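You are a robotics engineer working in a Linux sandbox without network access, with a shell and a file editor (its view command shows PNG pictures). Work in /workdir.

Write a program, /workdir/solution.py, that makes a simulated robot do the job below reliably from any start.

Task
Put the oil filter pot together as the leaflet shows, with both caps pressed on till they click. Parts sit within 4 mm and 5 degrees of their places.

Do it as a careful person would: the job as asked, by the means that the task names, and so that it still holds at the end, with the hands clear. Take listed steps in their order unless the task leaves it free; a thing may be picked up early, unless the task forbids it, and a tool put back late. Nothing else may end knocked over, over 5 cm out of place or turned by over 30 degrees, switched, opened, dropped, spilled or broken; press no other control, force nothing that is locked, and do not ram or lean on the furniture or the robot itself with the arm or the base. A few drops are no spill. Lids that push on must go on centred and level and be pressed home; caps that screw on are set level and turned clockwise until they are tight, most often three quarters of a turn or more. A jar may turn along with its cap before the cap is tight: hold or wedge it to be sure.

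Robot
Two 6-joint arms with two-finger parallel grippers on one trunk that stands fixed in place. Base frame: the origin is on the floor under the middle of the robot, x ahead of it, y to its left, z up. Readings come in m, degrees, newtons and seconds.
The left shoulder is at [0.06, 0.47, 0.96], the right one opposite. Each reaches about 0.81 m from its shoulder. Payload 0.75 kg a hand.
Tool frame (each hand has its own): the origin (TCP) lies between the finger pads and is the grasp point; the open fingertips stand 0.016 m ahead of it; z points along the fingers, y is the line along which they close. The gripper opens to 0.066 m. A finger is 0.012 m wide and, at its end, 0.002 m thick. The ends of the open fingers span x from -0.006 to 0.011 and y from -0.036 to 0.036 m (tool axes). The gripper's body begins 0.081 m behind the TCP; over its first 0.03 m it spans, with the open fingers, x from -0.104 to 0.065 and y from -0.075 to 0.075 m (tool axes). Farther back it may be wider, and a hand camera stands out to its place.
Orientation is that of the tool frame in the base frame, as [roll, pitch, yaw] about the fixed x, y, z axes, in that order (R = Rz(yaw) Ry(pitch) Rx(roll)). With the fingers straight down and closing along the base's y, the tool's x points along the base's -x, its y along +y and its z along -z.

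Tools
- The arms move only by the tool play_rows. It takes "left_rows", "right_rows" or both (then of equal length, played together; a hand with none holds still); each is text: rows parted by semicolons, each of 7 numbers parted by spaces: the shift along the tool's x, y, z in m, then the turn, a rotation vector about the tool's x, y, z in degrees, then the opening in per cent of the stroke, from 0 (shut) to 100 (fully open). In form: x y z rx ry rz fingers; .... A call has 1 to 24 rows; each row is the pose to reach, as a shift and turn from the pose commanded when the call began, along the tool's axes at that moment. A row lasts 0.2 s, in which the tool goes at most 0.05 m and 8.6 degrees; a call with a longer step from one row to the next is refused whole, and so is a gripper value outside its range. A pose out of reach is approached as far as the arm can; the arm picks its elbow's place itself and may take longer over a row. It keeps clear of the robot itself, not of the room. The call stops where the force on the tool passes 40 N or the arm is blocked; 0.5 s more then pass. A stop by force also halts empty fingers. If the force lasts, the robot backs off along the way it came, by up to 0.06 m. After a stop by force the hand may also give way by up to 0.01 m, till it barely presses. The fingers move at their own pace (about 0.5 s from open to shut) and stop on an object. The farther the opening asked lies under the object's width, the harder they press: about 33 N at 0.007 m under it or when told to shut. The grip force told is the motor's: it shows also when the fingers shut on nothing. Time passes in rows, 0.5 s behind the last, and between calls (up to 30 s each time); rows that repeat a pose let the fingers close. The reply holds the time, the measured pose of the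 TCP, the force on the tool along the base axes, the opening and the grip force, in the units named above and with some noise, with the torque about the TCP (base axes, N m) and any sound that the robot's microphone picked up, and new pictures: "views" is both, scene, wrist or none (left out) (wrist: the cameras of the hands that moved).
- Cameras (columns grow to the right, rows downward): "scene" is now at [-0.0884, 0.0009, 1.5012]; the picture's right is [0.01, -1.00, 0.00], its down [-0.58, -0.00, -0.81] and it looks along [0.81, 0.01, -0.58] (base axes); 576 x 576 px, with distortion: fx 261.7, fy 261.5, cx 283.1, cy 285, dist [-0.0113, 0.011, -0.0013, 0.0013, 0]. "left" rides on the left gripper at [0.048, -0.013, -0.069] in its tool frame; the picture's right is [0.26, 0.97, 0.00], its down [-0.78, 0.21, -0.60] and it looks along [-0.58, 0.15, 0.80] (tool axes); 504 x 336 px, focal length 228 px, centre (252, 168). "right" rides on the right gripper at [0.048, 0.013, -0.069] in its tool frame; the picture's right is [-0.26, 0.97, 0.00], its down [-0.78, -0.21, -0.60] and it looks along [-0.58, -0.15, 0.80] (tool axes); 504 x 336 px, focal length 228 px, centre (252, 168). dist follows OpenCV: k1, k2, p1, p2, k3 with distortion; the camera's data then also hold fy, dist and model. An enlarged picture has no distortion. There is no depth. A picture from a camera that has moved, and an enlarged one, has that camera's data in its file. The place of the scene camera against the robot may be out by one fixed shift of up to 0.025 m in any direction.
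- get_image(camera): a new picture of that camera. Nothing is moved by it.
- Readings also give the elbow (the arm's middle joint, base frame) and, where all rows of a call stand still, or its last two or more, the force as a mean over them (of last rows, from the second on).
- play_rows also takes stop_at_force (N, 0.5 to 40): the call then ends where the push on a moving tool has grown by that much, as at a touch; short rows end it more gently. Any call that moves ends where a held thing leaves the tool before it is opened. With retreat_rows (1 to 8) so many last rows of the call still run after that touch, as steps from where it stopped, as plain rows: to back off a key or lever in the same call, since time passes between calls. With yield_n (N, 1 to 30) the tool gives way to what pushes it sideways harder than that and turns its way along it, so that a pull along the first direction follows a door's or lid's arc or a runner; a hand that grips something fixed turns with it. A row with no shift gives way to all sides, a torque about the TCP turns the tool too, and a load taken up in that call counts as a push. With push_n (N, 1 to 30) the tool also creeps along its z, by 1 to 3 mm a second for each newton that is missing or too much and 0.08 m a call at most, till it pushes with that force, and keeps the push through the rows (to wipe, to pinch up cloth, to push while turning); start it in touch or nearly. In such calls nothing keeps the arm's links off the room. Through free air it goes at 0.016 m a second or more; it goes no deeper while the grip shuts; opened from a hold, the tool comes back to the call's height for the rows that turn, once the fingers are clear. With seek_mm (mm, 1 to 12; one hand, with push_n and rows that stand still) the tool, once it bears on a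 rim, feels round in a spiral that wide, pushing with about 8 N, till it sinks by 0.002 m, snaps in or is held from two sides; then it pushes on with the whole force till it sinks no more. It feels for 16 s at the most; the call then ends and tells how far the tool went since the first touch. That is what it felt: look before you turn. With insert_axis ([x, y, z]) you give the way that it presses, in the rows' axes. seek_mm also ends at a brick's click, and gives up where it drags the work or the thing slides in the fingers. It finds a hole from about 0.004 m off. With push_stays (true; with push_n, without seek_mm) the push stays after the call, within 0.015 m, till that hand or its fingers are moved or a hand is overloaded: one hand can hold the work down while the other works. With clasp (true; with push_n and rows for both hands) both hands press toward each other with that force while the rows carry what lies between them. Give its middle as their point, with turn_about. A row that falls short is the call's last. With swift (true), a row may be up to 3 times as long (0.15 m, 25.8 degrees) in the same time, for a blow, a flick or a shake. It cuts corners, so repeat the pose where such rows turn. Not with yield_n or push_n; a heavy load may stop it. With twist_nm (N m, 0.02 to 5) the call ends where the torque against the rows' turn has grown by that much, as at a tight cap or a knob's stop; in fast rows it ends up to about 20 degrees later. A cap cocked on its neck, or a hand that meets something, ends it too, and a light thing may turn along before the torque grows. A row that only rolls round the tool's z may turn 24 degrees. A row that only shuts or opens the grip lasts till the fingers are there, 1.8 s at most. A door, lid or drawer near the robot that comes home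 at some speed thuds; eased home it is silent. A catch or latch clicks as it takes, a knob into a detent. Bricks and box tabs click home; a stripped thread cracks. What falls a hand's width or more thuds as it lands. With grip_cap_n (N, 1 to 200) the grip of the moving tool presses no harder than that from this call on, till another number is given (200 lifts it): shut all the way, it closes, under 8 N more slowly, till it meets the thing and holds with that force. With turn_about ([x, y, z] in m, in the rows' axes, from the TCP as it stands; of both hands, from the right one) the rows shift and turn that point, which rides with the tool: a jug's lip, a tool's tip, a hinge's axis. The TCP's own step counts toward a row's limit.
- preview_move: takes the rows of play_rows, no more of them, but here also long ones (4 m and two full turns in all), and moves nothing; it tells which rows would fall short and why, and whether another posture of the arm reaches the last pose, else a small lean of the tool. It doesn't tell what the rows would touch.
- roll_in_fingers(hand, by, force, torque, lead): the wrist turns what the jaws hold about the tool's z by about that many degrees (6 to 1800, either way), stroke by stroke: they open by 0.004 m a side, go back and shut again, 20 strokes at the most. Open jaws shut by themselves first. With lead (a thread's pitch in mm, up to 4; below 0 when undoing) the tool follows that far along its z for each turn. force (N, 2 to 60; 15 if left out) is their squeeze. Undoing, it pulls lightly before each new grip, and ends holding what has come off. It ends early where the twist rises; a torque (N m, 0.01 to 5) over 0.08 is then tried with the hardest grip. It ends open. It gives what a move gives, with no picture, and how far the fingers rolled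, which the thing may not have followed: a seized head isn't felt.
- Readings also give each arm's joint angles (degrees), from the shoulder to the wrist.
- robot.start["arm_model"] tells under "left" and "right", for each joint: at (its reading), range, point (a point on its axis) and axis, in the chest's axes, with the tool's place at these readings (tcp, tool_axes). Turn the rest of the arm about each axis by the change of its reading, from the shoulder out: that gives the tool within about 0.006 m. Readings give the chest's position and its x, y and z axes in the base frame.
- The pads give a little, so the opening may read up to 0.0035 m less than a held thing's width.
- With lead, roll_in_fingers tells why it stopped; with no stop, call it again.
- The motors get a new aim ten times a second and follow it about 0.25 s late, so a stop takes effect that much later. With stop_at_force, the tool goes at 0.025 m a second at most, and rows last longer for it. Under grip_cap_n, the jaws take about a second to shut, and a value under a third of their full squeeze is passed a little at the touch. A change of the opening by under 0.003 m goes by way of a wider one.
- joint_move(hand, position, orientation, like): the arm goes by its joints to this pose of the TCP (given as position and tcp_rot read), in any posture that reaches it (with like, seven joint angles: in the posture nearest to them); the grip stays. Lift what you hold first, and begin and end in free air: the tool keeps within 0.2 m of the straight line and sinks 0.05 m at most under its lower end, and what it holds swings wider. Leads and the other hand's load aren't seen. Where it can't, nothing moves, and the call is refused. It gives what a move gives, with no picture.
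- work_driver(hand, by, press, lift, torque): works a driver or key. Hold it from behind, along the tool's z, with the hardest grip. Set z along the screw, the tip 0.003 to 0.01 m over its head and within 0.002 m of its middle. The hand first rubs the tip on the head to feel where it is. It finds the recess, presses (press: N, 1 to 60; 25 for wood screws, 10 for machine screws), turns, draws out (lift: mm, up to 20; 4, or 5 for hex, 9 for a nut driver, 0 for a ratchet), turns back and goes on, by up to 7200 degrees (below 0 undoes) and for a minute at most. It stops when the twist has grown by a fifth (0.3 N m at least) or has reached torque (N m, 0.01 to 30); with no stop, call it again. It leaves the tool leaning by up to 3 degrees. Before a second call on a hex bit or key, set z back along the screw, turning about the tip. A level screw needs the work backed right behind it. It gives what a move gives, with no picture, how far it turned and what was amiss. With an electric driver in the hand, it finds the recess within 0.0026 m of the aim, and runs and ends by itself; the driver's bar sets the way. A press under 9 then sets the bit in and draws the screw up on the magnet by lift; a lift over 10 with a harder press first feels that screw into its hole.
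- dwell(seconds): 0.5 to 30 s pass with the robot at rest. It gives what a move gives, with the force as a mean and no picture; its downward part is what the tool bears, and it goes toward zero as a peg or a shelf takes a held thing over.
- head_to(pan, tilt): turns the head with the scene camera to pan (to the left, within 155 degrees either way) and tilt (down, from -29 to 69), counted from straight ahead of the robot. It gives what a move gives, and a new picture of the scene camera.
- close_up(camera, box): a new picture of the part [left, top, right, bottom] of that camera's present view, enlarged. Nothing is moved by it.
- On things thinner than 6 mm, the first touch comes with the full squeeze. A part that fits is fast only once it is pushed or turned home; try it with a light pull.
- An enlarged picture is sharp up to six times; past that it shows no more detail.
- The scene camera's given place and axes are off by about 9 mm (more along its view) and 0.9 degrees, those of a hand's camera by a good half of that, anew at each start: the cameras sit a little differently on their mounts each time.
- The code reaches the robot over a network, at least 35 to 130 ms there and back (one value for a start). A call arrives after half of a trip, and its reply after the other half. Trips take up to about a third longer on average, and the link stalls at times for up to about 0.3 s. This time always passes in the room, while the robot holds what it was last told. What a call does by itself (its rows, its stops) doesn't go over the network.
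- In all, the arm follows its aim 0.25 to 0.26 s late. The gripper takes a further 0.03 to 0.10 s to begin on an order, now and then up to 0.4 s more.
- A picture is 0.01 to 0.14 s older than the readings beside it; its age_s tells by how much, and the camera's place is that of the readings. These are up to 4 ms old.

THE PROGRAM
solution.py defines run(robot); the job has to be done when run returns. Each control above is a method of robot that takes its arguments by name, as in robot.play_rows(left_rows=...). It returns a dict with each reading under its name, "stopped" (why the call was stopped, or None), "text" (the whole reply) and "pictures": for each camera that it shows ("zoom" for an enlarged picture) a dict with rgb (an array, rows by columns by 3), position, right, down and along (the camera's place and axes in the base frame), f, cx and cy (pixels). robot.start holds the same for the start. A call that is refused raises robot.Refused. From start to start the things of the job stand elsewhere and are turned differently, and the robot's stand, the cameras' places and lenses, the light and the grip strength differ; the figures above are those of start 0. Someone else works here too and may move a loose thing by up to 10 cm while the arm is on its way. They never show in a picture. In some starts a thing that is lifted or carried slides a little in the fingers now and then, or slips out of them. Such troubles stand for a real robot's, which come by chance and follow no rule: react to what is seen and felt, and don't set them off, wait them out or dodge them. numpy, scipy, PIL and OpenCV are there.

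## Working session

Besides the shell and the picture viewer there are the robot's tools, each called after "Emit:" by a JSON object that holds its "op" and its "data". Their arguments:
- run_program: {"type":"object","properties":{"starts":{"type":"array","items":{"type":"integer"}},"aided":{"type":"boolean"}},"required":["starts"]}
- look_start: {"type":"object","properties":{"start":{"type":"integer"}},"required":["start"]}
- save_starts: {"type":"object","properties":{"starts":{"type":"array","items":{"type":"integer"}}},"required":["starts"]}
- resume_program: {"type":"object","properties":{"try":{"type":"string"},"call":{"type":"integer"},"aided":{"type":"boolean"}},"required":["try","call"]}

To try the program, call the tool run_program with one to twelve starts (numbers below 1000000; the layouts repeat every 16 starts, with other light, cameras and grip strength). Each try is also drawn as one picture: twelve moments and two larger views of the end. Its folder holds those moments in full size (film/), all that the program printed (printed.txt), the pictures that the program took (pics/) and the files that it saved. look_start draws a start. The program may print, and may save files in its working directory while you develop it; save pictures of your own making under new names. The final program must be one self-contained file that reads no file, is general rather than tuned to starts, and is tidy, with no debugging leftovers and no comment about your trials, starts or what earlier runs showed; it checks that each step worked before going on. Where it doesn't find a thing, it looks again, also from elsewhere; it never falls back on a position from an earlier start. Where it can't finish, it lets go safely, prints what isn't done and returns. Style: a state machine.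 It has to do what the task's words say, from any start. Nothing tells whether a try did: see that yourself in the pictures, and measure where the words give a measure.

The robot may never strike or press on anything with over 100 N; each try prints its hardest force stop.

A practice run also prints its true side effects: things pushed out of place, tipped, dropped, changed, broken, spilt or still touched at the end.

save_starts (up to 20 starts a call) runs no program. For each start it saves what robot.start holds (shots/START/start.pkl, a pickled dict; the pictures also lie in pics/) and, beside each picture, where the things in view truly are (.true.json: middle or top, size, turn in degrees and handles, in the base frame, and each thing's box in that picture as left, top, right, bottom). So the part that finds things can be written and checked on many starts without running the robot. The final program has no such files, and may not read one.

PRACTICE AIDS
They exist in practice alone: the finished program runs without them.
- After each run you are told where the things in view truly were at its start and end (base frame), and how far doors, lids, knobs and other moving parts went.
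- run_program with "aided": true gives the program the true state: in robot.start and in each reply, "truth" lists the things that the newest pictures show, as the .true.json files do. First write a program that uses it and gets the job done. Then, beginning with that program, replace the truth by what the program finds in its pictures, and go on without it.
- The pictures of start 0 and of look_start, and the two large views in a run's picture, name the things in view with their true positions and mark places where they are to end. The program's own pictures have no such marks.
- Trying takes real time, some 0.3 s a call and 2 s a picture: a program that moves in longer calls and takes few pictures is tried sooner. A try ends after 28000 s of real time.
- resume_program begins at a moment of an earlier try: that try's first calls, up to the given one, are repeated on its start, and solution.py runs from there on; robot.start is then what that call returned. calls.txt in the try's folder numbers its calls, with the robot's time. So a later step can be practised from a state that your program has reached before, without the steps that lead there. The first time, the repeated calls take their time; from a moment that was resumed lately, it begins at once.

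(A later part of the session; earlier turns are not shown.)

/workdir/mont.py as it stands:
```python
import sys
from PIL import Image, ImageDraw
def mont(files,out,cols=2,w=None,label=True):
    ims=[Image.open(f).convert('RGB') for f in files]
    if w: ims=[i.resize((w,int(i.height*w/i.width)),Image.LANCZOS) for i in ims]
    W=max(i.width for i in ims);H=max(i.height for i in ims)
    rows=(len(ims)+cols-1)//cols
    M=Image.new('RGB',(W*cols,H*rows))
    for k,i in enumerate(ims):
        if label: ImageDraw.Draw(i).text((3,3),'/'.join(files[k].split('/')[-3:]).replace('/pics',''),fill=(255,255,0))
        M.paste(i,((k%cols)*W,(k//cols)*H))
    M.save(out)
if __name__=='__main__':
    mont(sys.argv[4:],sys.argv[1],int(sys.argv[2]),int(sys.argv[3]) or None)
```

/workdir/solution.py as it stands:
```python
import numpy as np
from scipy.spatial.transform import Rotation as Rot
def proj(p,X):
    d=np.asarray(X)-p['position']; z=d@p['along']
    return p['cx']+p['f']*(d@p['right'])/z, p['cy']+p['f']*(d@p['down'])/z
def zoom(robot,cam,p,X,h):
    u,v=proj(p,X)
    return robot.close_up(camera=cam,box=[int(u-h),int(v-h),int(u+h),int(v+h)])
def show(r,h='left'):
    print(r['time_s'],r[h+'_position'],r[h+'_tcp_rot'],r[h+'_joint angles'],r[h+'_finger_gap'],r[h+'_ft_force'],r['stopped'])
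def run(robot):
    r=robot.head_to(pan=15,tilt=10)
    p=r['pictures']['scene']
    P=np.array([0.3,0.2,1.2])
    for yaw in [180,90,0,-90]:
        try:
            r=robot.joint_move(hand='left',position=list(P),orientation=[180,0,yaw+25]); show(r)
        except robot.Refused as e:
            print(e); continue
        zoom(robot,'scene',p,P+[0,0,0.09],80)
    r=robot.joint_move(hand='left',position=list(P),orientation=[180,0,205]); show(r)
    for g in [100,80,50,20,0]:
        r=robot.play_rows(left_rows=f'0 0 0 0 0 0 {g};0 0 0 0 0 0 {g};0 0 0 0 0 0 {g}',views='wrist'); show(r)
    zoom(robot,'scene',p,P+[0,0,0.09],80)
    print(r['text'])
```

Emit:
{"op": "run_program", "data": {"starts": [3]}}

```text
start 3: the program ran to its end; ended at 20 s after 16 calls; force stops 0; side effects: none; picture: runs/005_start3/film.png
truly, at the start (base frame, m): oil filter pot middle [0.46, 0.118, 0.988], turned -90.0 degrees; filter bowl middle [0.457, 0.583, 0.962], turned 7.0 degrees; support disc middle [0.387, 0.393, 0.93], turned -96.0 degrees; felt filter ring middle [0.517, 0.447, 0.931], turned -177.0 degrees; charcoal cartridge middle [0.564, 0.368, 0.93], turned -61.0 degrees; mesh strainer middle [0.445, -0.098, 0.941], turned -90.0 degrees; oil pot lid middle [0.404, -0.284, 0.951], turned 107.0 degrees; clamp cap middle [0.452, 0.444, 0.933], turned -113.0 degrees; spout cap middle [0.346, 0.196, 0.935], turned -52.0 degrees; oil pot leaflet middle [0.447, -0.607, 1.047], turned -87.0 degrees; oil pot board middle [0.445, 0.12, 0.92], turned -90.0 degrees; tongs middle [0.65, 0.245, 0.929], turned -86.0 degrees; sheet of paper towel middle [0.655, -0.46, 0.914], its own corners [[0.58, -0.32, 0.914], [0.58, -0.6, 0.914], [0.73, -0.6, 0.914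], [0.73, -0.32, 0.915]], 100% lying open
truly, at the end (base frame, m): oil filter pot middle [0.46, 0.118, 0.988], turned -90.0 degrees; filter bowl middle [0.457, 0.583, 0.962], turned 7.0 degrees; support disc middle [0.387, 0.393, 0.93], turned -96.0 degrees; felt filter ring middle [0.517, 0.447, 0.931], turned -177.0 degrees; charcoal cartridge middle [0.564, 0.368, 0.93], turned -61.0 degrees; mesh strainer middle [0.445, -0.098, 0.941], turned -90.0 degrees; oil pot lid middle [0.404, -0.284, 0.951], turned 107.0 degrees; clamp cap middle [0.452, 0.444, 0.933], turned -113.0 degrees; spout cap middle [0.346, 0.196, 0.935], turned -52.0 degrees; oil pot leaflet middle [0.447, -0.607, 1.047], turned -87.0 degrees; oil pot board middle [0.445, 0.12, 0.92], turned -90.0 degrees; sheet of paper towel middle [0.655, -0.46, 0.914], its own corners [[0.58, -0.32, 0.914], [0.58, -0.6, 0.914], [0.73, -0.6, 0.914], [0.73, -0.32, 0.915]], 100% lying open; tongs middle [0.65, 0.245, 0.929], turned -86.0 degrees
2.9 [0.3008, 0.2001, 1.1942] [178.9, -0.5, -155.3] [48.2, 8.6, 0.0, 52.2, 0.2, 120.4, 72.9] 0.066 [-2.4, 3.4, -4.0] None
4.9 [0.3006, 0.1996, 1.1946] [-179.7, -1.0, 115.1] [48.3, 8.6, 0.0, 52.1, 0.0, 120.4, -16.6] 0.066 [-1.5, 3.4, -2.1] None
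6.9 [0.3006, 0.1997, 1.195] [-179.0, 0.3, 25.2] [48.3, 8.7, 0.0, 52.0, 0.0, 120.4, -106.6] 0.066 [-1.8, 2.1, -1.9] None
11.2 [0.3006, 0.199, 1.1951] [179.6, 0.9, -65.4] [48.3, 8.7, 0.0, 51.9, 0.2, 120.3, 162.9] 0.066 [0.4, 0.6, 0.5] None
13.2 [0.3012, 0.1986, 1.1949] [179.3, -0.3, -154.7] [48.3, 8.7, 0.0, 51.9, 0.1, 120.2, 73.6] 0.066 [0.2, -0.6, 1.2] None
14.4 [0.3012, 0.1986, 1.1949] [179.3, -0.3, -154.8] [48.3, 8.7, 0.0, 51.9, 0.1, 120.1, 73.6] 0.066 [1.9, -1.9, 1.3] None
15.6 [0.3007, 0.1989, 1.1949] [179.1, -0.2, -154.8] [48.4, 8.7, 0.0, 51.9, 0.0, 120.3, 73.6] 0.0529 [-2.6, 3.0, -3.7] None
17.0 [0.3008, 0.1988, 1.1949] [179.1, -0.2, -154.8] [48.4, 8.7, 0.0, 51.9, 0.0, 120.3, 73.6] 0.033 [0.2, -0.3, 0.5] None
18.3 [0.3009, 0.1987, 1.1949] [179.1, -0.2, -154.8] [48.4, 8.7, 0.0, 51.9, 0.0, 120.3, 73.6] 0.013 [-0.2, 1.1, 0.3] None
19.8 [0.301, 0.1986, 1.1949] [179.2, -0.2, -154.8] [48.4, 8.7, 0.0, 51.9, 0.0, 120.2, 73.6] 0.0 [0.7, 0.2, 0.6] None
time_s: 19.8
left_position: [0.301, 0.1986, 1.1949]
left_tcp_rot: [179.2, -0.2, -154.8]
left_ft_force: [0.7, 0.2, 0.6]
left_mean force: [-0.18, -0.15, 0.25]
left_ft_torque: [0.1, 0.06, 0.02]
left_finger_gap: 0.0
left_finger_force: 25.3
left_joint angles: [48.4, 8.7, 0.0, 51.9, 0.0, 120.2, 73.6]
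left_elbow: [0.129, 0.392, 1.247]
right_position: [0.3009, -0.4696, 1.1571]
right_tcp_rot: [179.9, -0.7, 179.9]
right_ft_force: [-0.8, 0.3, 0.4]
right_mean force: [-0.38, 0.14, -0.47]
right_ft_torque: [0.0, -0.06, 0.02]
right_finger_gap: 0.066
right_finger_force: 0.0
right_joint angles: [0.0, -19.0, 0.0, 90.8, 0.1, 109.0, 0.1]
right_elbow: [0.0181, -0.4702, 1.263]
left joints allow a turn about the tool's z of: [240.0, -100.0]
chest position: [-0.0, 0.0002, 0.96]
chest axes: [[1.0, 0.0, 0.0], [0.0, 1.0, 0.0], [0.0, 0.0, 1.0]]
head pan, tilt: [15.1, 9.9]
```

```bash
cd /workdir/runs/005_start3/pics; ls *.png | tr '\n' ' '; python3 /workdir/mont.py /tmp/a.png 3 0 $(ls *zoom.png);  python3 /workdir/mont.py /tmp/b.png 3 0 $(ls *left.png | tail -5)
```

```text
000_left.png 000_right.png 000_scene.png 001_scene.png 003_zoom.png 005_zoom.png 008_zoom.png 010_zoom.png 013_left.png 014_left.png 015_left.png 016_left.png 018_left.png 019_zoom.png 
```

View /tmp/a.png

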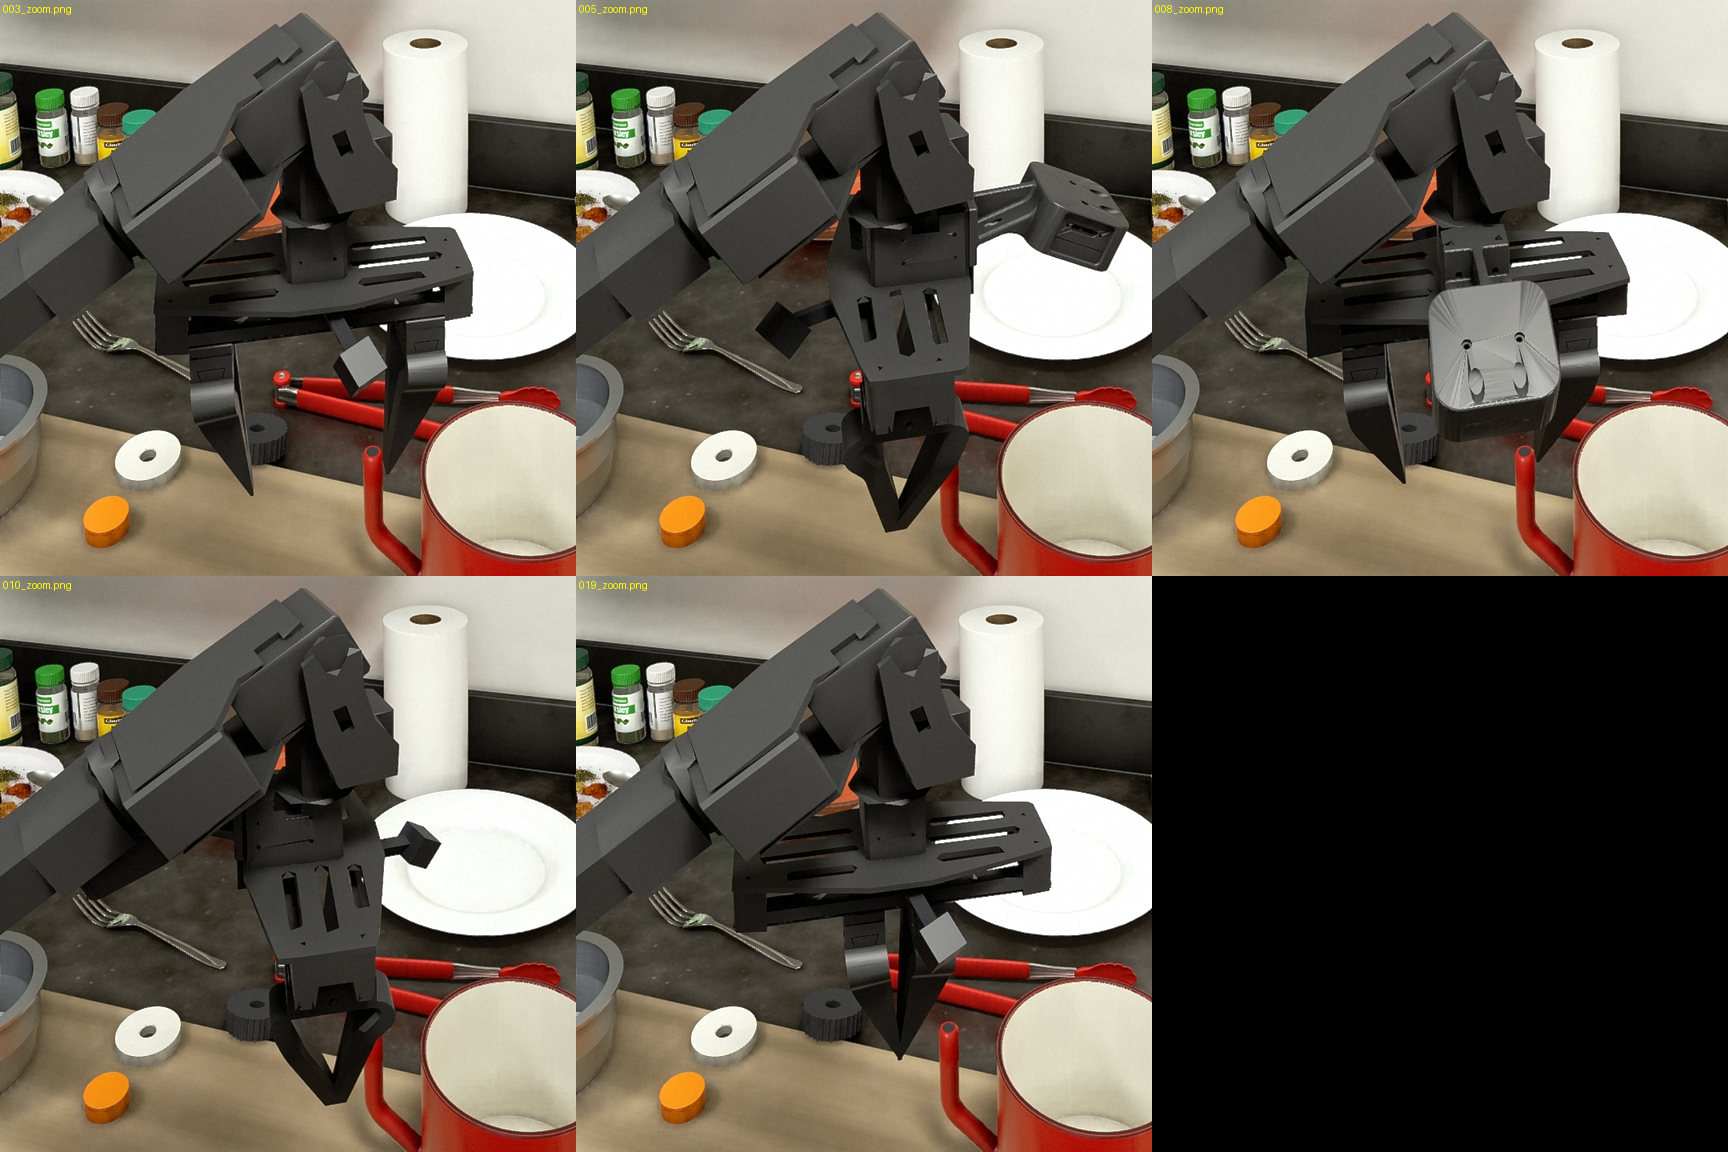

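View /tmp/b.png

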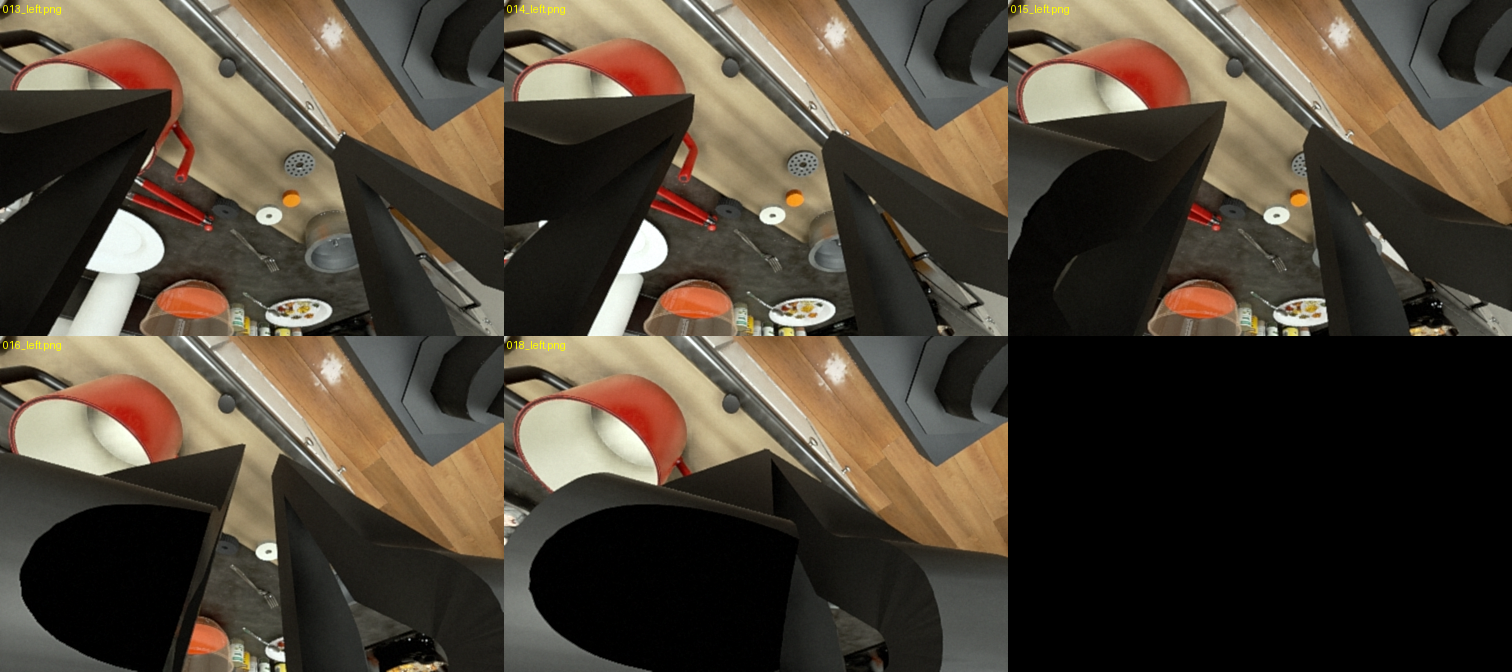

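```bash
cd /workdir
mkdir -p dev; cat > dev/base.py <<'E'
import pickle
import numpy as np
from scipy.spatial.transform import Rotation as Rot

UP = np.array([0., 0., 1.])
UPPER, FORE, HAND, CRANK = 0.3059, 0.3, 0.1997, np.degrees(np.arctan(0.2))
SHOULDER = {'left': np.array([0.06, 0.47, 0.96]), 'right': np.array([0.06, -0.47, 0.96])}
def unit(v): return np.asarray(v, float) / np.linalg.norm(v)
def rv(v): return Rot.from_rotvec(v, degrees=True).as_matrix()
def Rz(a): return rv([0, 0, a])
def Ry(a): return rv([0, a, 0])
def logR(R): return Rot.from_matrix(R).as_rotvec(degrees=True)
def eul(R): return Rot.from_matrix(R).as_euler('xyz', degrees=True)
def fromeul(e): return Rot.from_euler('xyz', e, degrees=True).as_matrix()
def tool(az, lean=0.):
    """camera side faces away from az; fingers lean toward az"""
    return Rz(az) @ Ry(180 - lean)
def fk(hand, q):
    s = -1 if hand == 'left' else 1
    A = Rz(s * q[0])
    e = SHOULDER[hand] + A @ Ry(q[1] + CRANK) @ UP * UPPER
    F = A @ Ry(q[1] + q[2])
    w = e + F @ UP * FORE
    R = F @ Rz(s * q[3]) @ Ry(q[4]) @ Rz(s * q[5])
    return w + R @ UP * HAND, R
def ik(hand, p, R):
    s = -1 if hand == 'left' else 1
    w = p - HAND * R[:, 2] - SHOULDER[hand]
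    d = np.linalg.norm(w)
    if d > UPPER + FORE - 1e-4: return None
    az = np.degrees(np.arctan2(w[1], w[0]))
    line = np.degrees(np.arctan2(np.hypot(w[0], w[1]), w[2]))
    a = np.degrees(np.arccos((UPPER**2 + d * d - FORE**2) / (2 * UPPER * d)))
    b = np.degrees(np.arccos((FORE**2 + d * d - UPPER**2) / (2 * FORE * d)))
    q2 = line - a - CRANK
    M = (Rz(az) @ Ry(line + b)).T @ R
    r1, pitch, r2 = Rot.from_matrix(M).as_euler('ZYZ', degrees=True)
    return np.array([s * az, q2, line + b - q2, s * r1, pitch, s * r2])
def proj(p, X):
    d = np.asarray(X) - p['position']; z = d @ p['along']
    return p['cx'] + p['f'] * (d @ p['right']) / z, p['cy'] + p['f'] * (d @ p['down']) / z

class Rig:
    def __init__(s, robot):
        s.robot = robot; s.last = robot.start; s.log = []; s.truth = {}
        s.cmd = {h: s.pose(h) for h in SHOULDER}; s.grip = {h: 100. for h in SHOULDER}
        s.note('start', {}, robot.start)
    def note(s, name, kw, r, tag=None):
        for t in r.get('truth') or []: s.truth[t['name']] = t
        s.log.append(dict(name=name, kw=kw, r=r, cmd=dict(s.cmd), tag=tag))
    def call(s, name, tag=None, **kw):
        r = getattr(s.robot, name)(**kw)
        if 'left_position' in r: s.last = r
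        s.note(name, kw, r, tag)
        return r
    def save(s):
        import cv2
        for e in s.log:
            for p in (e['r'].get('pictures') or {}).values():
                if 'rgb' in p: p['png'] = cv2.imencode('.png', p.pop('rgb'))[1]
        pickle.dump(s.log, open('log.pkl', 'wb'))
    def pose(s, h): return np.array(s.last[h + '_position']), fromeul(s.last[h + '_tcp_rot'])
    def q(s, h): return np.delete(s.last[h + '_joint angles'], 2)
    def show(s, h, tag=''):
        r = s.last
        print(tag, r['time_s'], r[h + '_position'], r[h + '_tcp_rot'], s.q(h), r[h + '_finger_gap'], r[h + '_ft_force'], r['stopped'] or '')
    def jump(s, h, p, R):
        q = ik(h, np.array(p), R)
        s.cmd[h] = (np.array(p, float), R)
        r = s.call('joint_move', hand=h, position=list(map(float, p)), orientation=list(map(float, eul(R))), like=[float(x) for x in np.insert(q, 2, 0)])
        if r['stopped']: s.cmd[h] = s.pose(h)
        return r
    def move(s, h, p=None, R=None, grip=None, speed=0.15, hold=0, **kw):
        p0, R0 = s.cmd[h]
        p = p0 if p is None else np.array(p, float); R = R0 if R is None else R
        if grip is not None: s.grip[h] = grip
        d = R0.T @ (p - p0); w = logR(R0.T @ R)
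        n = max(1, int(np.ceil(max(np.linalg.norm(d) / (speed * 0.2), np.linalg.norm(w) / 8))))
        n = min(n, 24 - hold)
        fr = [(i + 1) / n for i in range(n)] + [1] * hold
        rows = ';'.join(' '.join('%.5f' % x for x in [*(d * f), *(w * f), s.grip[h]]) for f in fr)
        s.cmd[h] = (p, R)
        r = s.call('play_rows', **{h + '_rows': rows}, **kw)
        if r['stopped']: s.cmd[h] = s.pose(h); print('STOP', r['stopped'])
        return r
    def zoom(s, cam, pic, X, half, tag=None):
        u, v = proj(pic, X); H, W = pic['rgb'].shape[:2]
        hx, hy = half, half * H / W
        u = np.clip(u, hx, W - hx); v = np.clip(v, hy, H - hy)
        return s.call('close_up', tag=tag, camera=cam, box=[int(u - hx), int(v - hy), int(u + hx), int(v + hy)])
E
cat > dev/mk.sh <<'E'
#!/bin/bash
cat /workdir/dev/base.py "$@" > /workdir/solution.py
E
chmod +x dev/mk.sh
python3 - <<'E'
import sys; sys.path.insert(0,'dev')
from base import *
d=pickle.load(open('shots/0/start.pkl','rb'))
for h in SHOULDER:
    q=np.delete(d['arm_model'][h]['at'],2)
    p,R=fk(h,q); print(p,eul(R),d[h+'_position'],d[h+'_tcp_rot'],ik(h,p,R),q)
print(fk('right',[-71.3, -5.8, 88.2, 1.1, 98.0, -34.7])[0],eul(fk('right',[-71.3, -5.8, 88.2, 1.1, 98.0, -34.7])[1]))
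E
cat > dev/e1.py <<'E'
def run(robot):
    g = Rig(robot)
    try: main(g)
    finally: g.save()
def main(g):
    g.jump('left', [0.25, 0.56, 1.18], tool(20)); g.jump('right', [0.28, -0.5, 1.18], tool(0))
    r = g.call('head_to', pan=5, tilt=45, tag='head'); pic = r['pictures']['scene']
    T = {k: np.array(v['centre']) for k, v in g.truth.items()}
    for n in ['oil filter pot', 'filter bowl', 'felt filter ring', 'mesh strainer', 'oil pot lid']:
        g.zoom('scene', pic, T[n], 48, tag=n)
    rng = np.random.default_rng(1)
    B = T['filter bowl']
    h = 'left'
    k = 0
    while k < 26:
        tgt = [B, T['felt filter ring'], T['oil filter pot']][k % 3]
        az = rng.uniform(-180, 180) if k % 2 else np.degrees(np.arctan2(*(tgt - SHOULDER[h])[1::-1])) + rng.uniform(-30, 30)
        lean = rng.uniform(-35, 35)
        R = tool(az, lean)
        p = tgt - R @ unit([-0.15, 0, 1]) * rng.uniform(0.1, 0.2) + rng.uniform(-.03, .03, 3)
        q = ik(h, p, R)
        if p[2] < 1.09 or p[2] > 1.22 or q is None or q[2] < 35 or q[4] > 122 or abs(q[5]) > 168: continue
        k += 1
        g.jump(h, p, R); g.show(h)
        g.call('get_image', camera=h, tag='cal')
E
dev/mk.sh dev/e1.py
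```

```text
[0.26082141 0.12622499 1.17782017] [179.40274307  -0.46370431 179.78884336] [0.2609, 0.1266, 1.1779] [179.4, -0.4, 179.8] [5.9660e+01 1.5460e+01 4.5770e+01 1.1000e-01 1.1952e+02 5.9500e+01] [5.9660e+01 1.5460e+01 4.5770e+01 1.1000e-01 1.1952e+02 5.9500e+01]
[ 0.26457084 -0.11688142  1.17679814] [-179.30995261   -0.46412537 -179.73225614] [0.2646, -0.1172, 1.1769] [-179.3, -0.4, -179.8] [5.9890e+01 1.8410e+01 4.1410e+01 6.0000e-02 1.2101e+02 5.9650e+01] [5.9890e+01 1.8410e+01 4.1410e+01 6.0000e-02 1.2101e+02 5.9650e+01]
[ 0.1679035  -0.77694602  1.10450452] [178.87667353   0.29301233 143.54642008]
```

Emit:
{"op": "run_program", "data": {"starts": [11], "aided": true}}

```text
start 11: the program ran to its end; ended at 60 s after 60 calls; force stops 0; side effects: none; picture: runs/006_start11/film.png
truly, at the start (base frame, m): oil filter pot middle [0.403, 0.116, 0.988], turned -90.0 degrees; filter bowl middle [0.337, 0.531, 0.962], turned -3.0 degrees; support disc middle [0.428, 0.299, 0.93], turned 149.0 degrees; felt filter ring middle [0.438, 0.384, 0.931], turned -90.0 degrees; charcoal cartridge middle [0.338, 0.384, 0.935], turned -90.0 degrees; mesh strainer middle [0.387, -0.099, 0.941], turned -90.0 degrees; oil pot lid middle [0.386, -0.271, 0.951], turned -90.0 degrees; clamp cap middle [0.523, 0.408, 0.921], turned -98.0 degrees; spout cap middle [0.276, 0.296, 0.923], turned 2.0 degrees; oil pot leaflet middle [0.41, -0.628, 1.047], turned -87.0 degrees; oil pot board middle [0.388, 0.119, 0.92], turned -90.0 degrees; sheet of paper towel middle [0.605, -0.46, 0.914], its own corners [[0.53, -0.32, 0.914], [0.53, -0.6, 0.914], [0.68, -0.6, 0.914], [0.68, -0.32, 0.915]], 100% lying open; tongs middle [0.6, 0.245, 0.929],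 turned -86.0 degrees; deep fryer heat dial middle [0.698, -0.565, 1.004], turned to 270.0 degrees (shut 270.0, open 0.0); corner drawer middle [0.477, -0.609, 0.772], slid to 0.0 (shut 0.0, open 0.38)
truly, at the end (base frame, m): oil filter pot middle [0.403, 0.116, 0.988], turned -90.0 degrees; filter bowl middle [0.337, 0.531, 0.962], turned -3.0 degrees; support disc middle [0.428, 0.299, 0.93], turned 149.0 degrees; felt filter ring middle [0.438, 0.384, 0.931], turned -90.0 degrees; charcoal cartridge middle [0.338, 0.384, 0.935], turned -90.0 degrees; mesh strainer middle [0.387, -0.099, 0.941], turned -90.0 degrees; oil pot lid middle [0.386, -0.271, 0.951], turned -90.0 degrees; clamp cap middle [0.523, 0.408, 0.921], turned -98.0 degrees; spout cap middle [0.276, 0.296, 0.923], turned 2.0 degrees; oil pot leaflet middle [0.41, -0.628, 1.047], turned -87.0 degrees; tongs middle [0.6, 0.245, 0.929], turned -86.0 degrees; oil pot board middle [0.388, 0.119, 0.92], turned -90.0 degrees; fork middle [0.595, 0.525, 0.925], turned 78.0 degrees; utensil drawer middle [0.477, 0.382, 0.772], slid to 0.0 (shut 0.0, open 0.38); sheet of paper towel middle [0.605, -0.46, 0.914], its own corners [[0.53, -0.32, 0.914], [0.53, -0.6, 0.914], [0.68, -0.6, 0.914], [0.68, -0.32, 0.915]], 100% lying open; serving plate middle [0.785, 0.225, 0.926], turned -90.0 degrees
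truly, parts that move: deep fryer heat dial turns from 270 (shut) to 0 (open) degrees: 270 at the start, 270 to 270 on the way, 270 at the end; corner drawer slides from 0 (shut) to 380 (open) mm: 0 at the start, 0 to 0 on the way, 0 at the end; utensil drawer slides from 0 (shut) to 380 (open) mm: 0 at the start, 0 to 0 on the way, 0 at the end; middle drawer slides from 0 (shut) to 380 (open) mm: 0 at the start, 0 to 0 on the way, 0 at the end
8] [ 10.8  -4.4  88.9   3.   87.6 -19.4] 0.0659 [-4.6, -0.2, -2.5] 
 17.5 [0.3525, 0.1686, 1.1315] [179.5, -28.6, -60.4] [ 41.3  -5.3  87.2  10.1  71.2 159.8] 0.0659 [1.1, -1.3, -0.7] 
 20.3 [0.3366, 0.5291, 1.0881] [179.8, -23.5, -156.0] [-14.6   0.4  87.3   4.  115.5  10.3] 0.0659 [-3.4, -1.5, -2.7] 
 22.0 [0.3873, 0.3364, 1.0907] [178.4, 12.6, -135.5] [ 29.2  -2.7  88.3 -12.5  92.4  73.1] 0.0659 [3.5, -2.0, 1.6] 
 24.2 [0.3444, 0.2317, 1.1021] [-179.4, 32.9, 116.6] [ 30.5 -15.7 104.7  19.7  64.2 -37.5] 0.0659 [3.8, -2.8, 2.4] 
 27.6 [0.3187, 0.5492, 1.144] [179.7, -15.4, -0.7] [-21.5 -24.2  99.    6.1  91.  158.6] 0.0659 [-0.1, 0.5, -2.7] 
 30.7 [0.4549, 0.3852, 1.085] [-179.6, -20.3, 145.0] [ 15.3  23.7  54.4  -7.4 121.  -22.5] 0.0659 [-6.4, 1.8, -3.1] 
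 32.7 [0.3764, 0.104, 1.1204] [-178.5, -21.9, 16.1] [  57.8   24.7   46.3  -22.1  103.2 -112.1] 0.0659 [-0.4, 1.2, -2.0] 
 35.2 [0.2693, 0.4878, 1.0957] [179.3, 12.9, -158.0] [  0.3 -35.7 115.7  -5.5  88.3  22. ] 0.0659 [2.7, -0.4, 2.5] 
 37.3 [0.417, 0.4154, 1.12] [-179.3, 5.1, 98.3] [  5.9   1.   77.5   5.1 100.9 -74.9] 0.0659 [-3.4, 0.4, -3.4] 
 38.9 [0.4015, 0.1312, 1.0901] [-179.5, -2.0, 114.1] [ 44.9  31.4  38.2  -0.3 112.5 -21.2] 0.0659 [-4.8, 5.0, -4.0] 
 41.6 [0.3219, 0.6208, 1.1342] [178.7, -31.3, -59.9] [-48.6  -6.3  88.7  30.6 107.4  77.9] 0.0659 [2.5, 4.0, 2.1] 
 43.7 [0.4365, 0.3596, 1.1074] [-179.6, -11.1, 149.7] [ 17.4  15.7  60.7  -2.3 114.6 -13.7] 0.0659 [-5.2, 1.8, -2.6] 
 45.2 [0.3871, 0.1175, 1.1001] [179.1, 8.5, 171.0] [ 49.7  23.   50.5  -6.3 100.5  39.3] 0.0659 [-3.9, 4.7, -3.4] 
 47.4 [0.3149, 0.5511, 1.112] [179.5, -2.9, -148.6] [-17.8 -14.7  95.8   0.3 101.9  13.5] 0.0659 [3.0, 0.4, 1.7] 
 48.8 [0.4321, 0.3907, 1.0971] [179.1, -15.7, -127.5] [  5.3  10.4  71.   13.4 107.5  60.7] 0.0659 [-4.6, 0.7, -2.3] 
 50.5 [0.3538, 0.1962, 1.1033] [-179.7, 19.3, 132.8] [42.  -4.2 88.8  2.  76.3 -5.5] 0.0659 [4.2, -4.1, 2.4] 
 52.5 [0.3078, 0.4651, 1.1416] [179.2, 15.2, -105.3] [ 13.3 -20.2  96.3 -15.6 103.7  84.3] 0.0659 [3.1, -0.4, 1.8] 
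 54.5 [0.4369, 0.3929, 1.0993] [179.7, -13.2, 159.8] [ 12.6  15.1  63.4  -2.2 114.6  -8.4] 0.0659 [-5.5, 1.8, -3.0] 
 56.1 [0.3784, 0.1997, 1.1488] [-179.4, 29.5, 117.9] [ 33.6  -4.6  83.3  14.5  75.7 -29.1] 0.0659 [4.1, -2.8, 3.0] 
 58.1 [0.2685, 0.4788, 1.1023] [179.6, 27.6, -142.3] [ 19.7 -40.7 120.5 -23.2  85.3  56.4] 0.0659 [1.3, -0.4, 1.9] 
 59.8 [0.4239, 0.3638, 1.0942] [179.0, -0.8, -99.1] [15.8  4.9 77.4  1.  98.6 96.8] 0.0659 [-4.2, 0.8, -3.3]
```

```bash
cd /workdir/runs/006_start11; ls; cd pics; python3 /workdir/mont.py /tmp/b.png 4 0 $(ls *left.png | tail -26 | head -16)
```

```text
calls.txt
film
film.png
log.pkl
pics
printed.txt
solution.py
```

View /tmp/b.png

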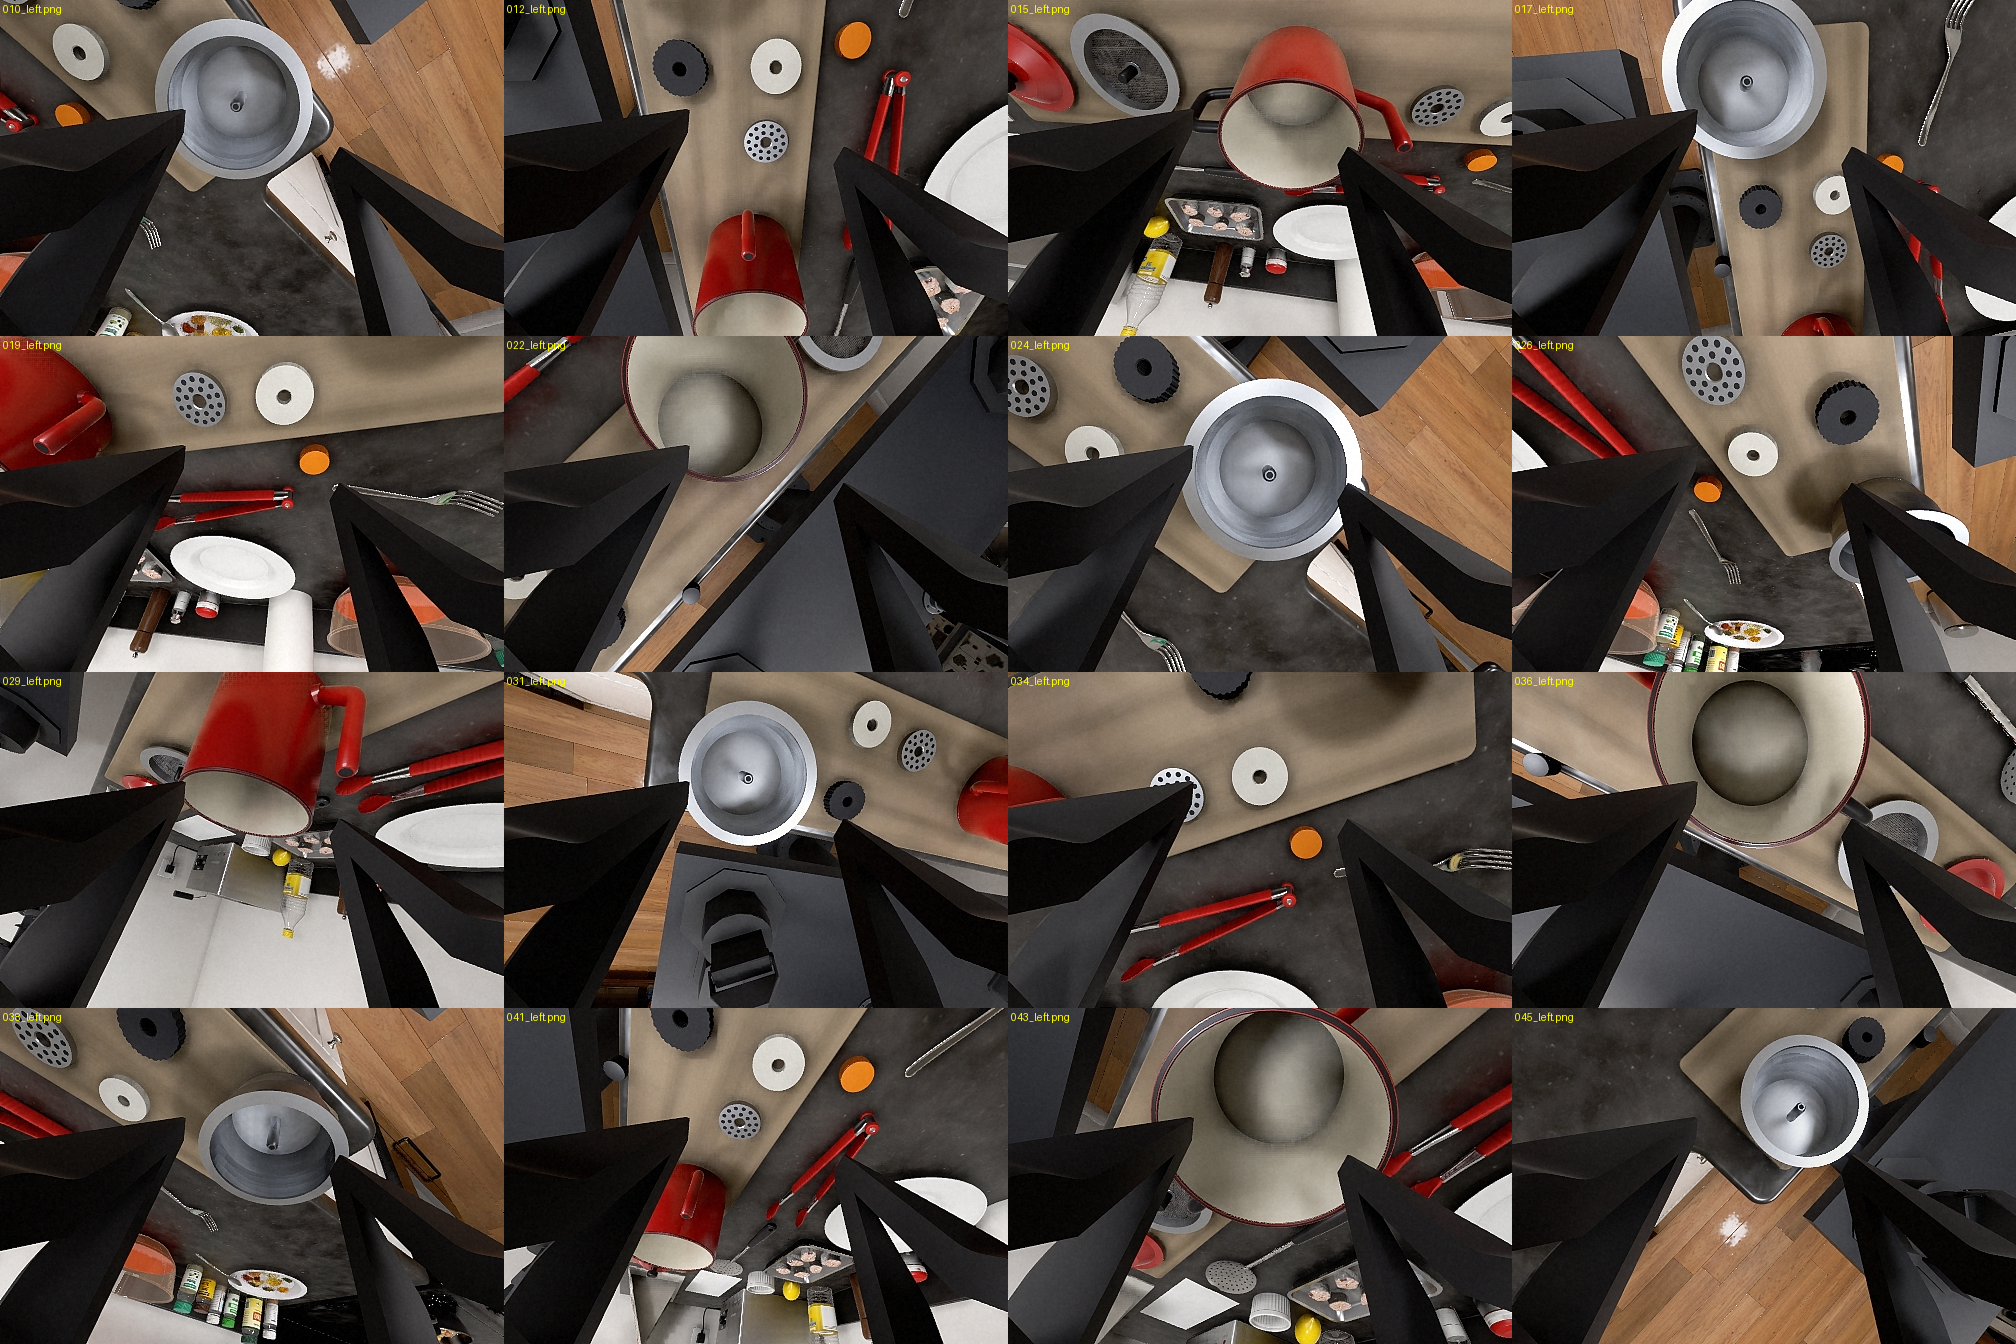

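```bash
cd /workdir; cat > dev/vis0.py <<'E'
import sys; sys.path.insert(0,'/workdir/dev')
from base import *
import cv2
from scipy.optimize import least_squares
def load(run):
    L=pickle.load(open(f'/workdir/runs/{run}/log.pkl','rb'))
    for e in L:
        for p in (e['r'].get('pictures') or {}).values():
            if 'png' in p: p['rgb']=cv2.imdecode(p.pop('png'),1)
    return L
class V0:
    def __init__(s,pic,sig=1.0):
        s.rgb=pic['rgb']; s.t=np.array(pic['position'],float)
        U,_,Vt=np.linalg.svd(np.c_[pic['right'],pic['down'],pic['along']]); s.R=U@Vt
        s.f,s.c=pic['f'],np.array([pic['cx'],pic['cy']])-0.5
        im=cv2.GaussianBlur(np.sqrt(s.rgb.astype(np.float32)/255+0.01),(0,0),sig)
        s.gx=cv2.Sobel(im,cv2.CV_32F,1,0)/8; s.gy=cv2.Sobel(im,cv2.CV_32F,0,1)/8
    def proj(s,X,d=None):
        R,t=s.R,s.t
        if d is not None: R=rv(d[3:])@R; t=t+d[:3]
        c=(X-t)@R
        return s.c+s.f*c[...,:2]/c[...,2:]
    def search(s,uv,n,reach,sig):
        k=np.arange(-reach,reach+.01,.25)
        P=(uv[:,None]+k[None,:,None]*n[:,None]).astype(np.float32)
        gx=cv2.remap(s.gx,P[...,0],P[...,1],cv2.INTER_CUBIC); gy=cv2.remap(s.gy,P[...,0],P[...,1],cv2.INTER_CUBIC)
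        dn=np.linalg.norm(gx*n[:,None,:1]+gy*n[:,None,1:],axis=2); dt=np.linalg.norm(gy*n[:,None,:1]-gx*n[:,None,1:],axis=2)
        pk=np.zeros_like(dn,bool); pk[:,1:-1]=(dn[:,1:-1]>dn[:,:-2])&(dn[:,1:-1]>=dn[:,2:])
        sc=np.where(pk&(dn>2*dt)&(dn>0.006),np.minimum(dn,0.03)*np.exp(-k**2/2/sig**2),0)
        j=sc.argmax(1); ok=sc.max(1)>0
        return k[j],ok
def circ(c,r,z,n=90,a0=0,a1=360):
    a=np.radians(np.linspace(a0,a1,n,endpoint=False))
    return np.c_[c[0]+r*np.cos(a),c[1]+r*np.sin(a),np.full(n,c[2]+z)],np.c_[-np.sin(a),np.cos(a),0*a]
def normals(v,X,T,d=None):
    uv=v.proj(X,d); t=v.proj(X+1e-4*T,d)-uv; t/=np.linalg.norm(t,axis=1,keepdims=True)
    return uv,np.c_[t[:,1],-t[:,0]]
def draw(v,Xs,d=None,k=1,col=(0,255,0)):
    im=cv2.resize(v.rgb,None,fx=k,fy=k,interpolation=cv2.INTER_CUBIC)
    for X in Xs:
        for u in (v.proj(X,d)+.5)*k-.5:
            if np.all(np.abs(u)<5000): cv2.circle(im,(int(u[0]*16),int(u[1]*16)),10,col,-1,cv2.LINE_AA,4)
    return im
def sv(f,im): cv2.imwrite(f,im[...,::-1])
E
cat > dev/g1.py <<'E'
from vis0 import *
L=load('006_start11')
T={}
for e in L:
    for t in e['r'].get('truth') or []: T[t['name']]=t
base={k:np.array([*t['centre'][:2],t['foot_top_z'][0]]) for k,t in T.items() if 'foot_top_z' in t}
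Z={e['tag']:V0(e['r']['pictures']['zoom']) for e in L if e['name']=='close_up'}
print({k:(v.f,v.c) for k,v in Z.items()})
C=[('filter bowl','filter bowl',.069,.072),('felt filter ring','felt filter ring',.027,.010),('felt filter ring','support disc',.027,.009),('felt filter ring','charcoal cartridge',.027,.018),('felt filter ring','clamp cap',.017,.014),('mesh strainer','mesh strainer',.069,.015),('oil pot lid','oil pot lid',.069,.012),('oil filter pot','oil filter pot',.066,.125)]
ims=[draw(v,[circ(base[n],r,z)[0] for _,n,r,z in C]) for v in Z.values()]
sv('/tmp/a.png',np.vstack([np.hstack(ims[:3]),np.hstack(ims[3:]+[0*ims[0]])])[::2,::2])
E
cd dev; python3 g1.py
```

```text
{'oil filter pot': (1316.9, array([408.2, 311.1])), 'filter bowl': (1310.3, array([1185.1,  238.3])), 'felt filter ring': (1310.3, array([832.1, 310.3])), 'mesh strainer': (1316.9, array([ 12.7, 209. ])), 'oil pot lid': (1315.8, array([-316. ,  196.7]))}
```

View /tmp/a.png

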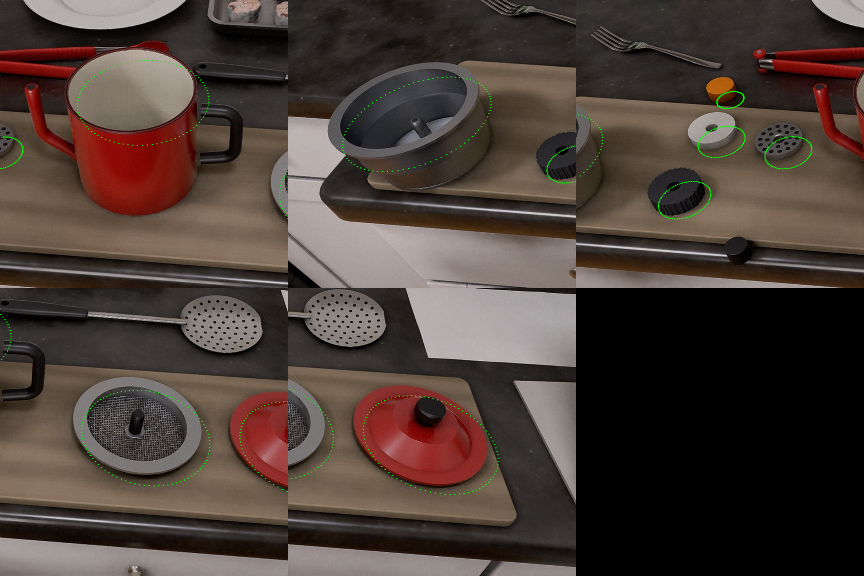

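```bash
cd /workdir/dev; cat > g2.py <<'E'
from vis0 import *
import itertools
L=load('006_start11')
T={}
for e in L:
    for t in e['r'].get('truth') or []: T[t['name']]=t
base={k:np.array([*t['centre'][:2],t['foot_top_z'][0]]) for k,t in T.items() if 'foot_top_z' in t}
base['oil filter pot'][1]+=0.0
C=[('filter bowl',.069,.072),('felt filter ring',.027,.010),('support disc',.027,.009),('charcoal cartridge',.027,.018),('clamp cap',.017,.014),('spout cap',.0115,.018)]
X=np.vstack([circ(base[n],r,z,60)[0] for n,r,z in C]); TT=np.vstack([circ(base[n],r,z,60)[1] for n,r,z in C])
def inside(v,uv):
    H,W=v.rgb.shape[:2]; return (uv[:,0]>2)&(uv[:,1]>2)&(uv[:,0]<W-3)&(uv[:,1]<H-3)
def score(v,d):
    uv,n=normals(v,X,TT,d); ok=inside(v,uv); uv=uv[ok].round().astype(int); n=n[ok]
    gx=v.gx[uv[:,1],uv[:,0]]; gy=v.gy[uv[:,1],uv[:,0]]
    dn=np.linalg.norm(gx*n[:,:1]+gy*n[:,1:],axis=1); dt=np.linalg.norm(gy*n[:,:1]-gx*n[:,1:],axis=1)
    return (np.clip(dn-2*dt,0,None)/(dn+0.01)).sum()
def refine(vs,d,steps,prior=None):
    for reach in steps:
        obs=[]
        for v in vs:
            uv,n=normals(v,X,TT,d); ok=inside(v,uv)
            if not ok.any(): continue
            k,g=v.search(uv[ok],n[ok],reach,reach/2); i=np.flatnonzero(ok)[g]
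            obs.append((v,X[i],uv[i]+k[g,None]*n[i],n[i]))
        f=lambda d:np.concatenate([((v.proj(x,d)-u)*n).sum(1) for v,x,u,n in obs]+[d[:3]/0.03,d[3:]/10])
        r=least_squares(f,d,loss='cauchy',f_scale=max(.3,reach/6),x_scale=[.001]*3+[.3]*3); d=r.x
    return d,(np.abs(r.fun)<.6).sum()
if __name__=='__main__':
    out=[]
    Z=[V0(e['r']['pictures']['zoom'],1.5) for e in L if e['name']=='close_up']
    best=max(((sum(score(v,np.array([a,b,0,0,0,0])) for v in Z),a,b) for a in np.arange(-.04,.04,.002) for b in np.arange(-.04,.04,.002)))
    d,n=refine(Z,np.array([best[1],best[2],0,0,0,0]),[10,8,6,4,3,2,2]); print(d.round(4),n)
    for e in L:
        if e['name']=='close_up': out.append((e,d,n))
    rng=np.random.default_rng(0)
    for e in L:
        if e['tag']!='cal': continue
        pic=e['r']['pictures']['left']; v=V0(pic,1.0); vb=V0(pic,2.0)
        c=[np.r_[rng.normal(0,.005,3),rng.normal(0,2.5,3)] for _ in range(4000)]
        c.sort(key=lambda d:-score(vb,d))
        d,n=max((refine([v],d,[6,4,3,2,2]) for d in c[:6]),key=lambda x:x[1])
        q=np.delete(e['r']['left_joint angles'],2)
        print(q,(d[:3]*1000).round(1),d[3:].round(2),n)
        out.append((e,d,n))
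    pickle.dump(out,open('/tmp/g2.pkl','wb'))
E
time python3 g2.py
```

```text
[ 0.0037 -0.0034 -0.0014 -0.5947  1.1642 -0.1526] 326Traceback (most recent call last):
  File "/workdir/dev/g2.py", line 43, in <module>
    q=np.delete(e['r']['left_joint angles'],2)
                ~~~~~~^^^^^^^^^^^^^^^^^^^^^
KeyError: 'left_joint angles'

real	0m6.629s
user	0m5.854s
sys	0m0.957s
```

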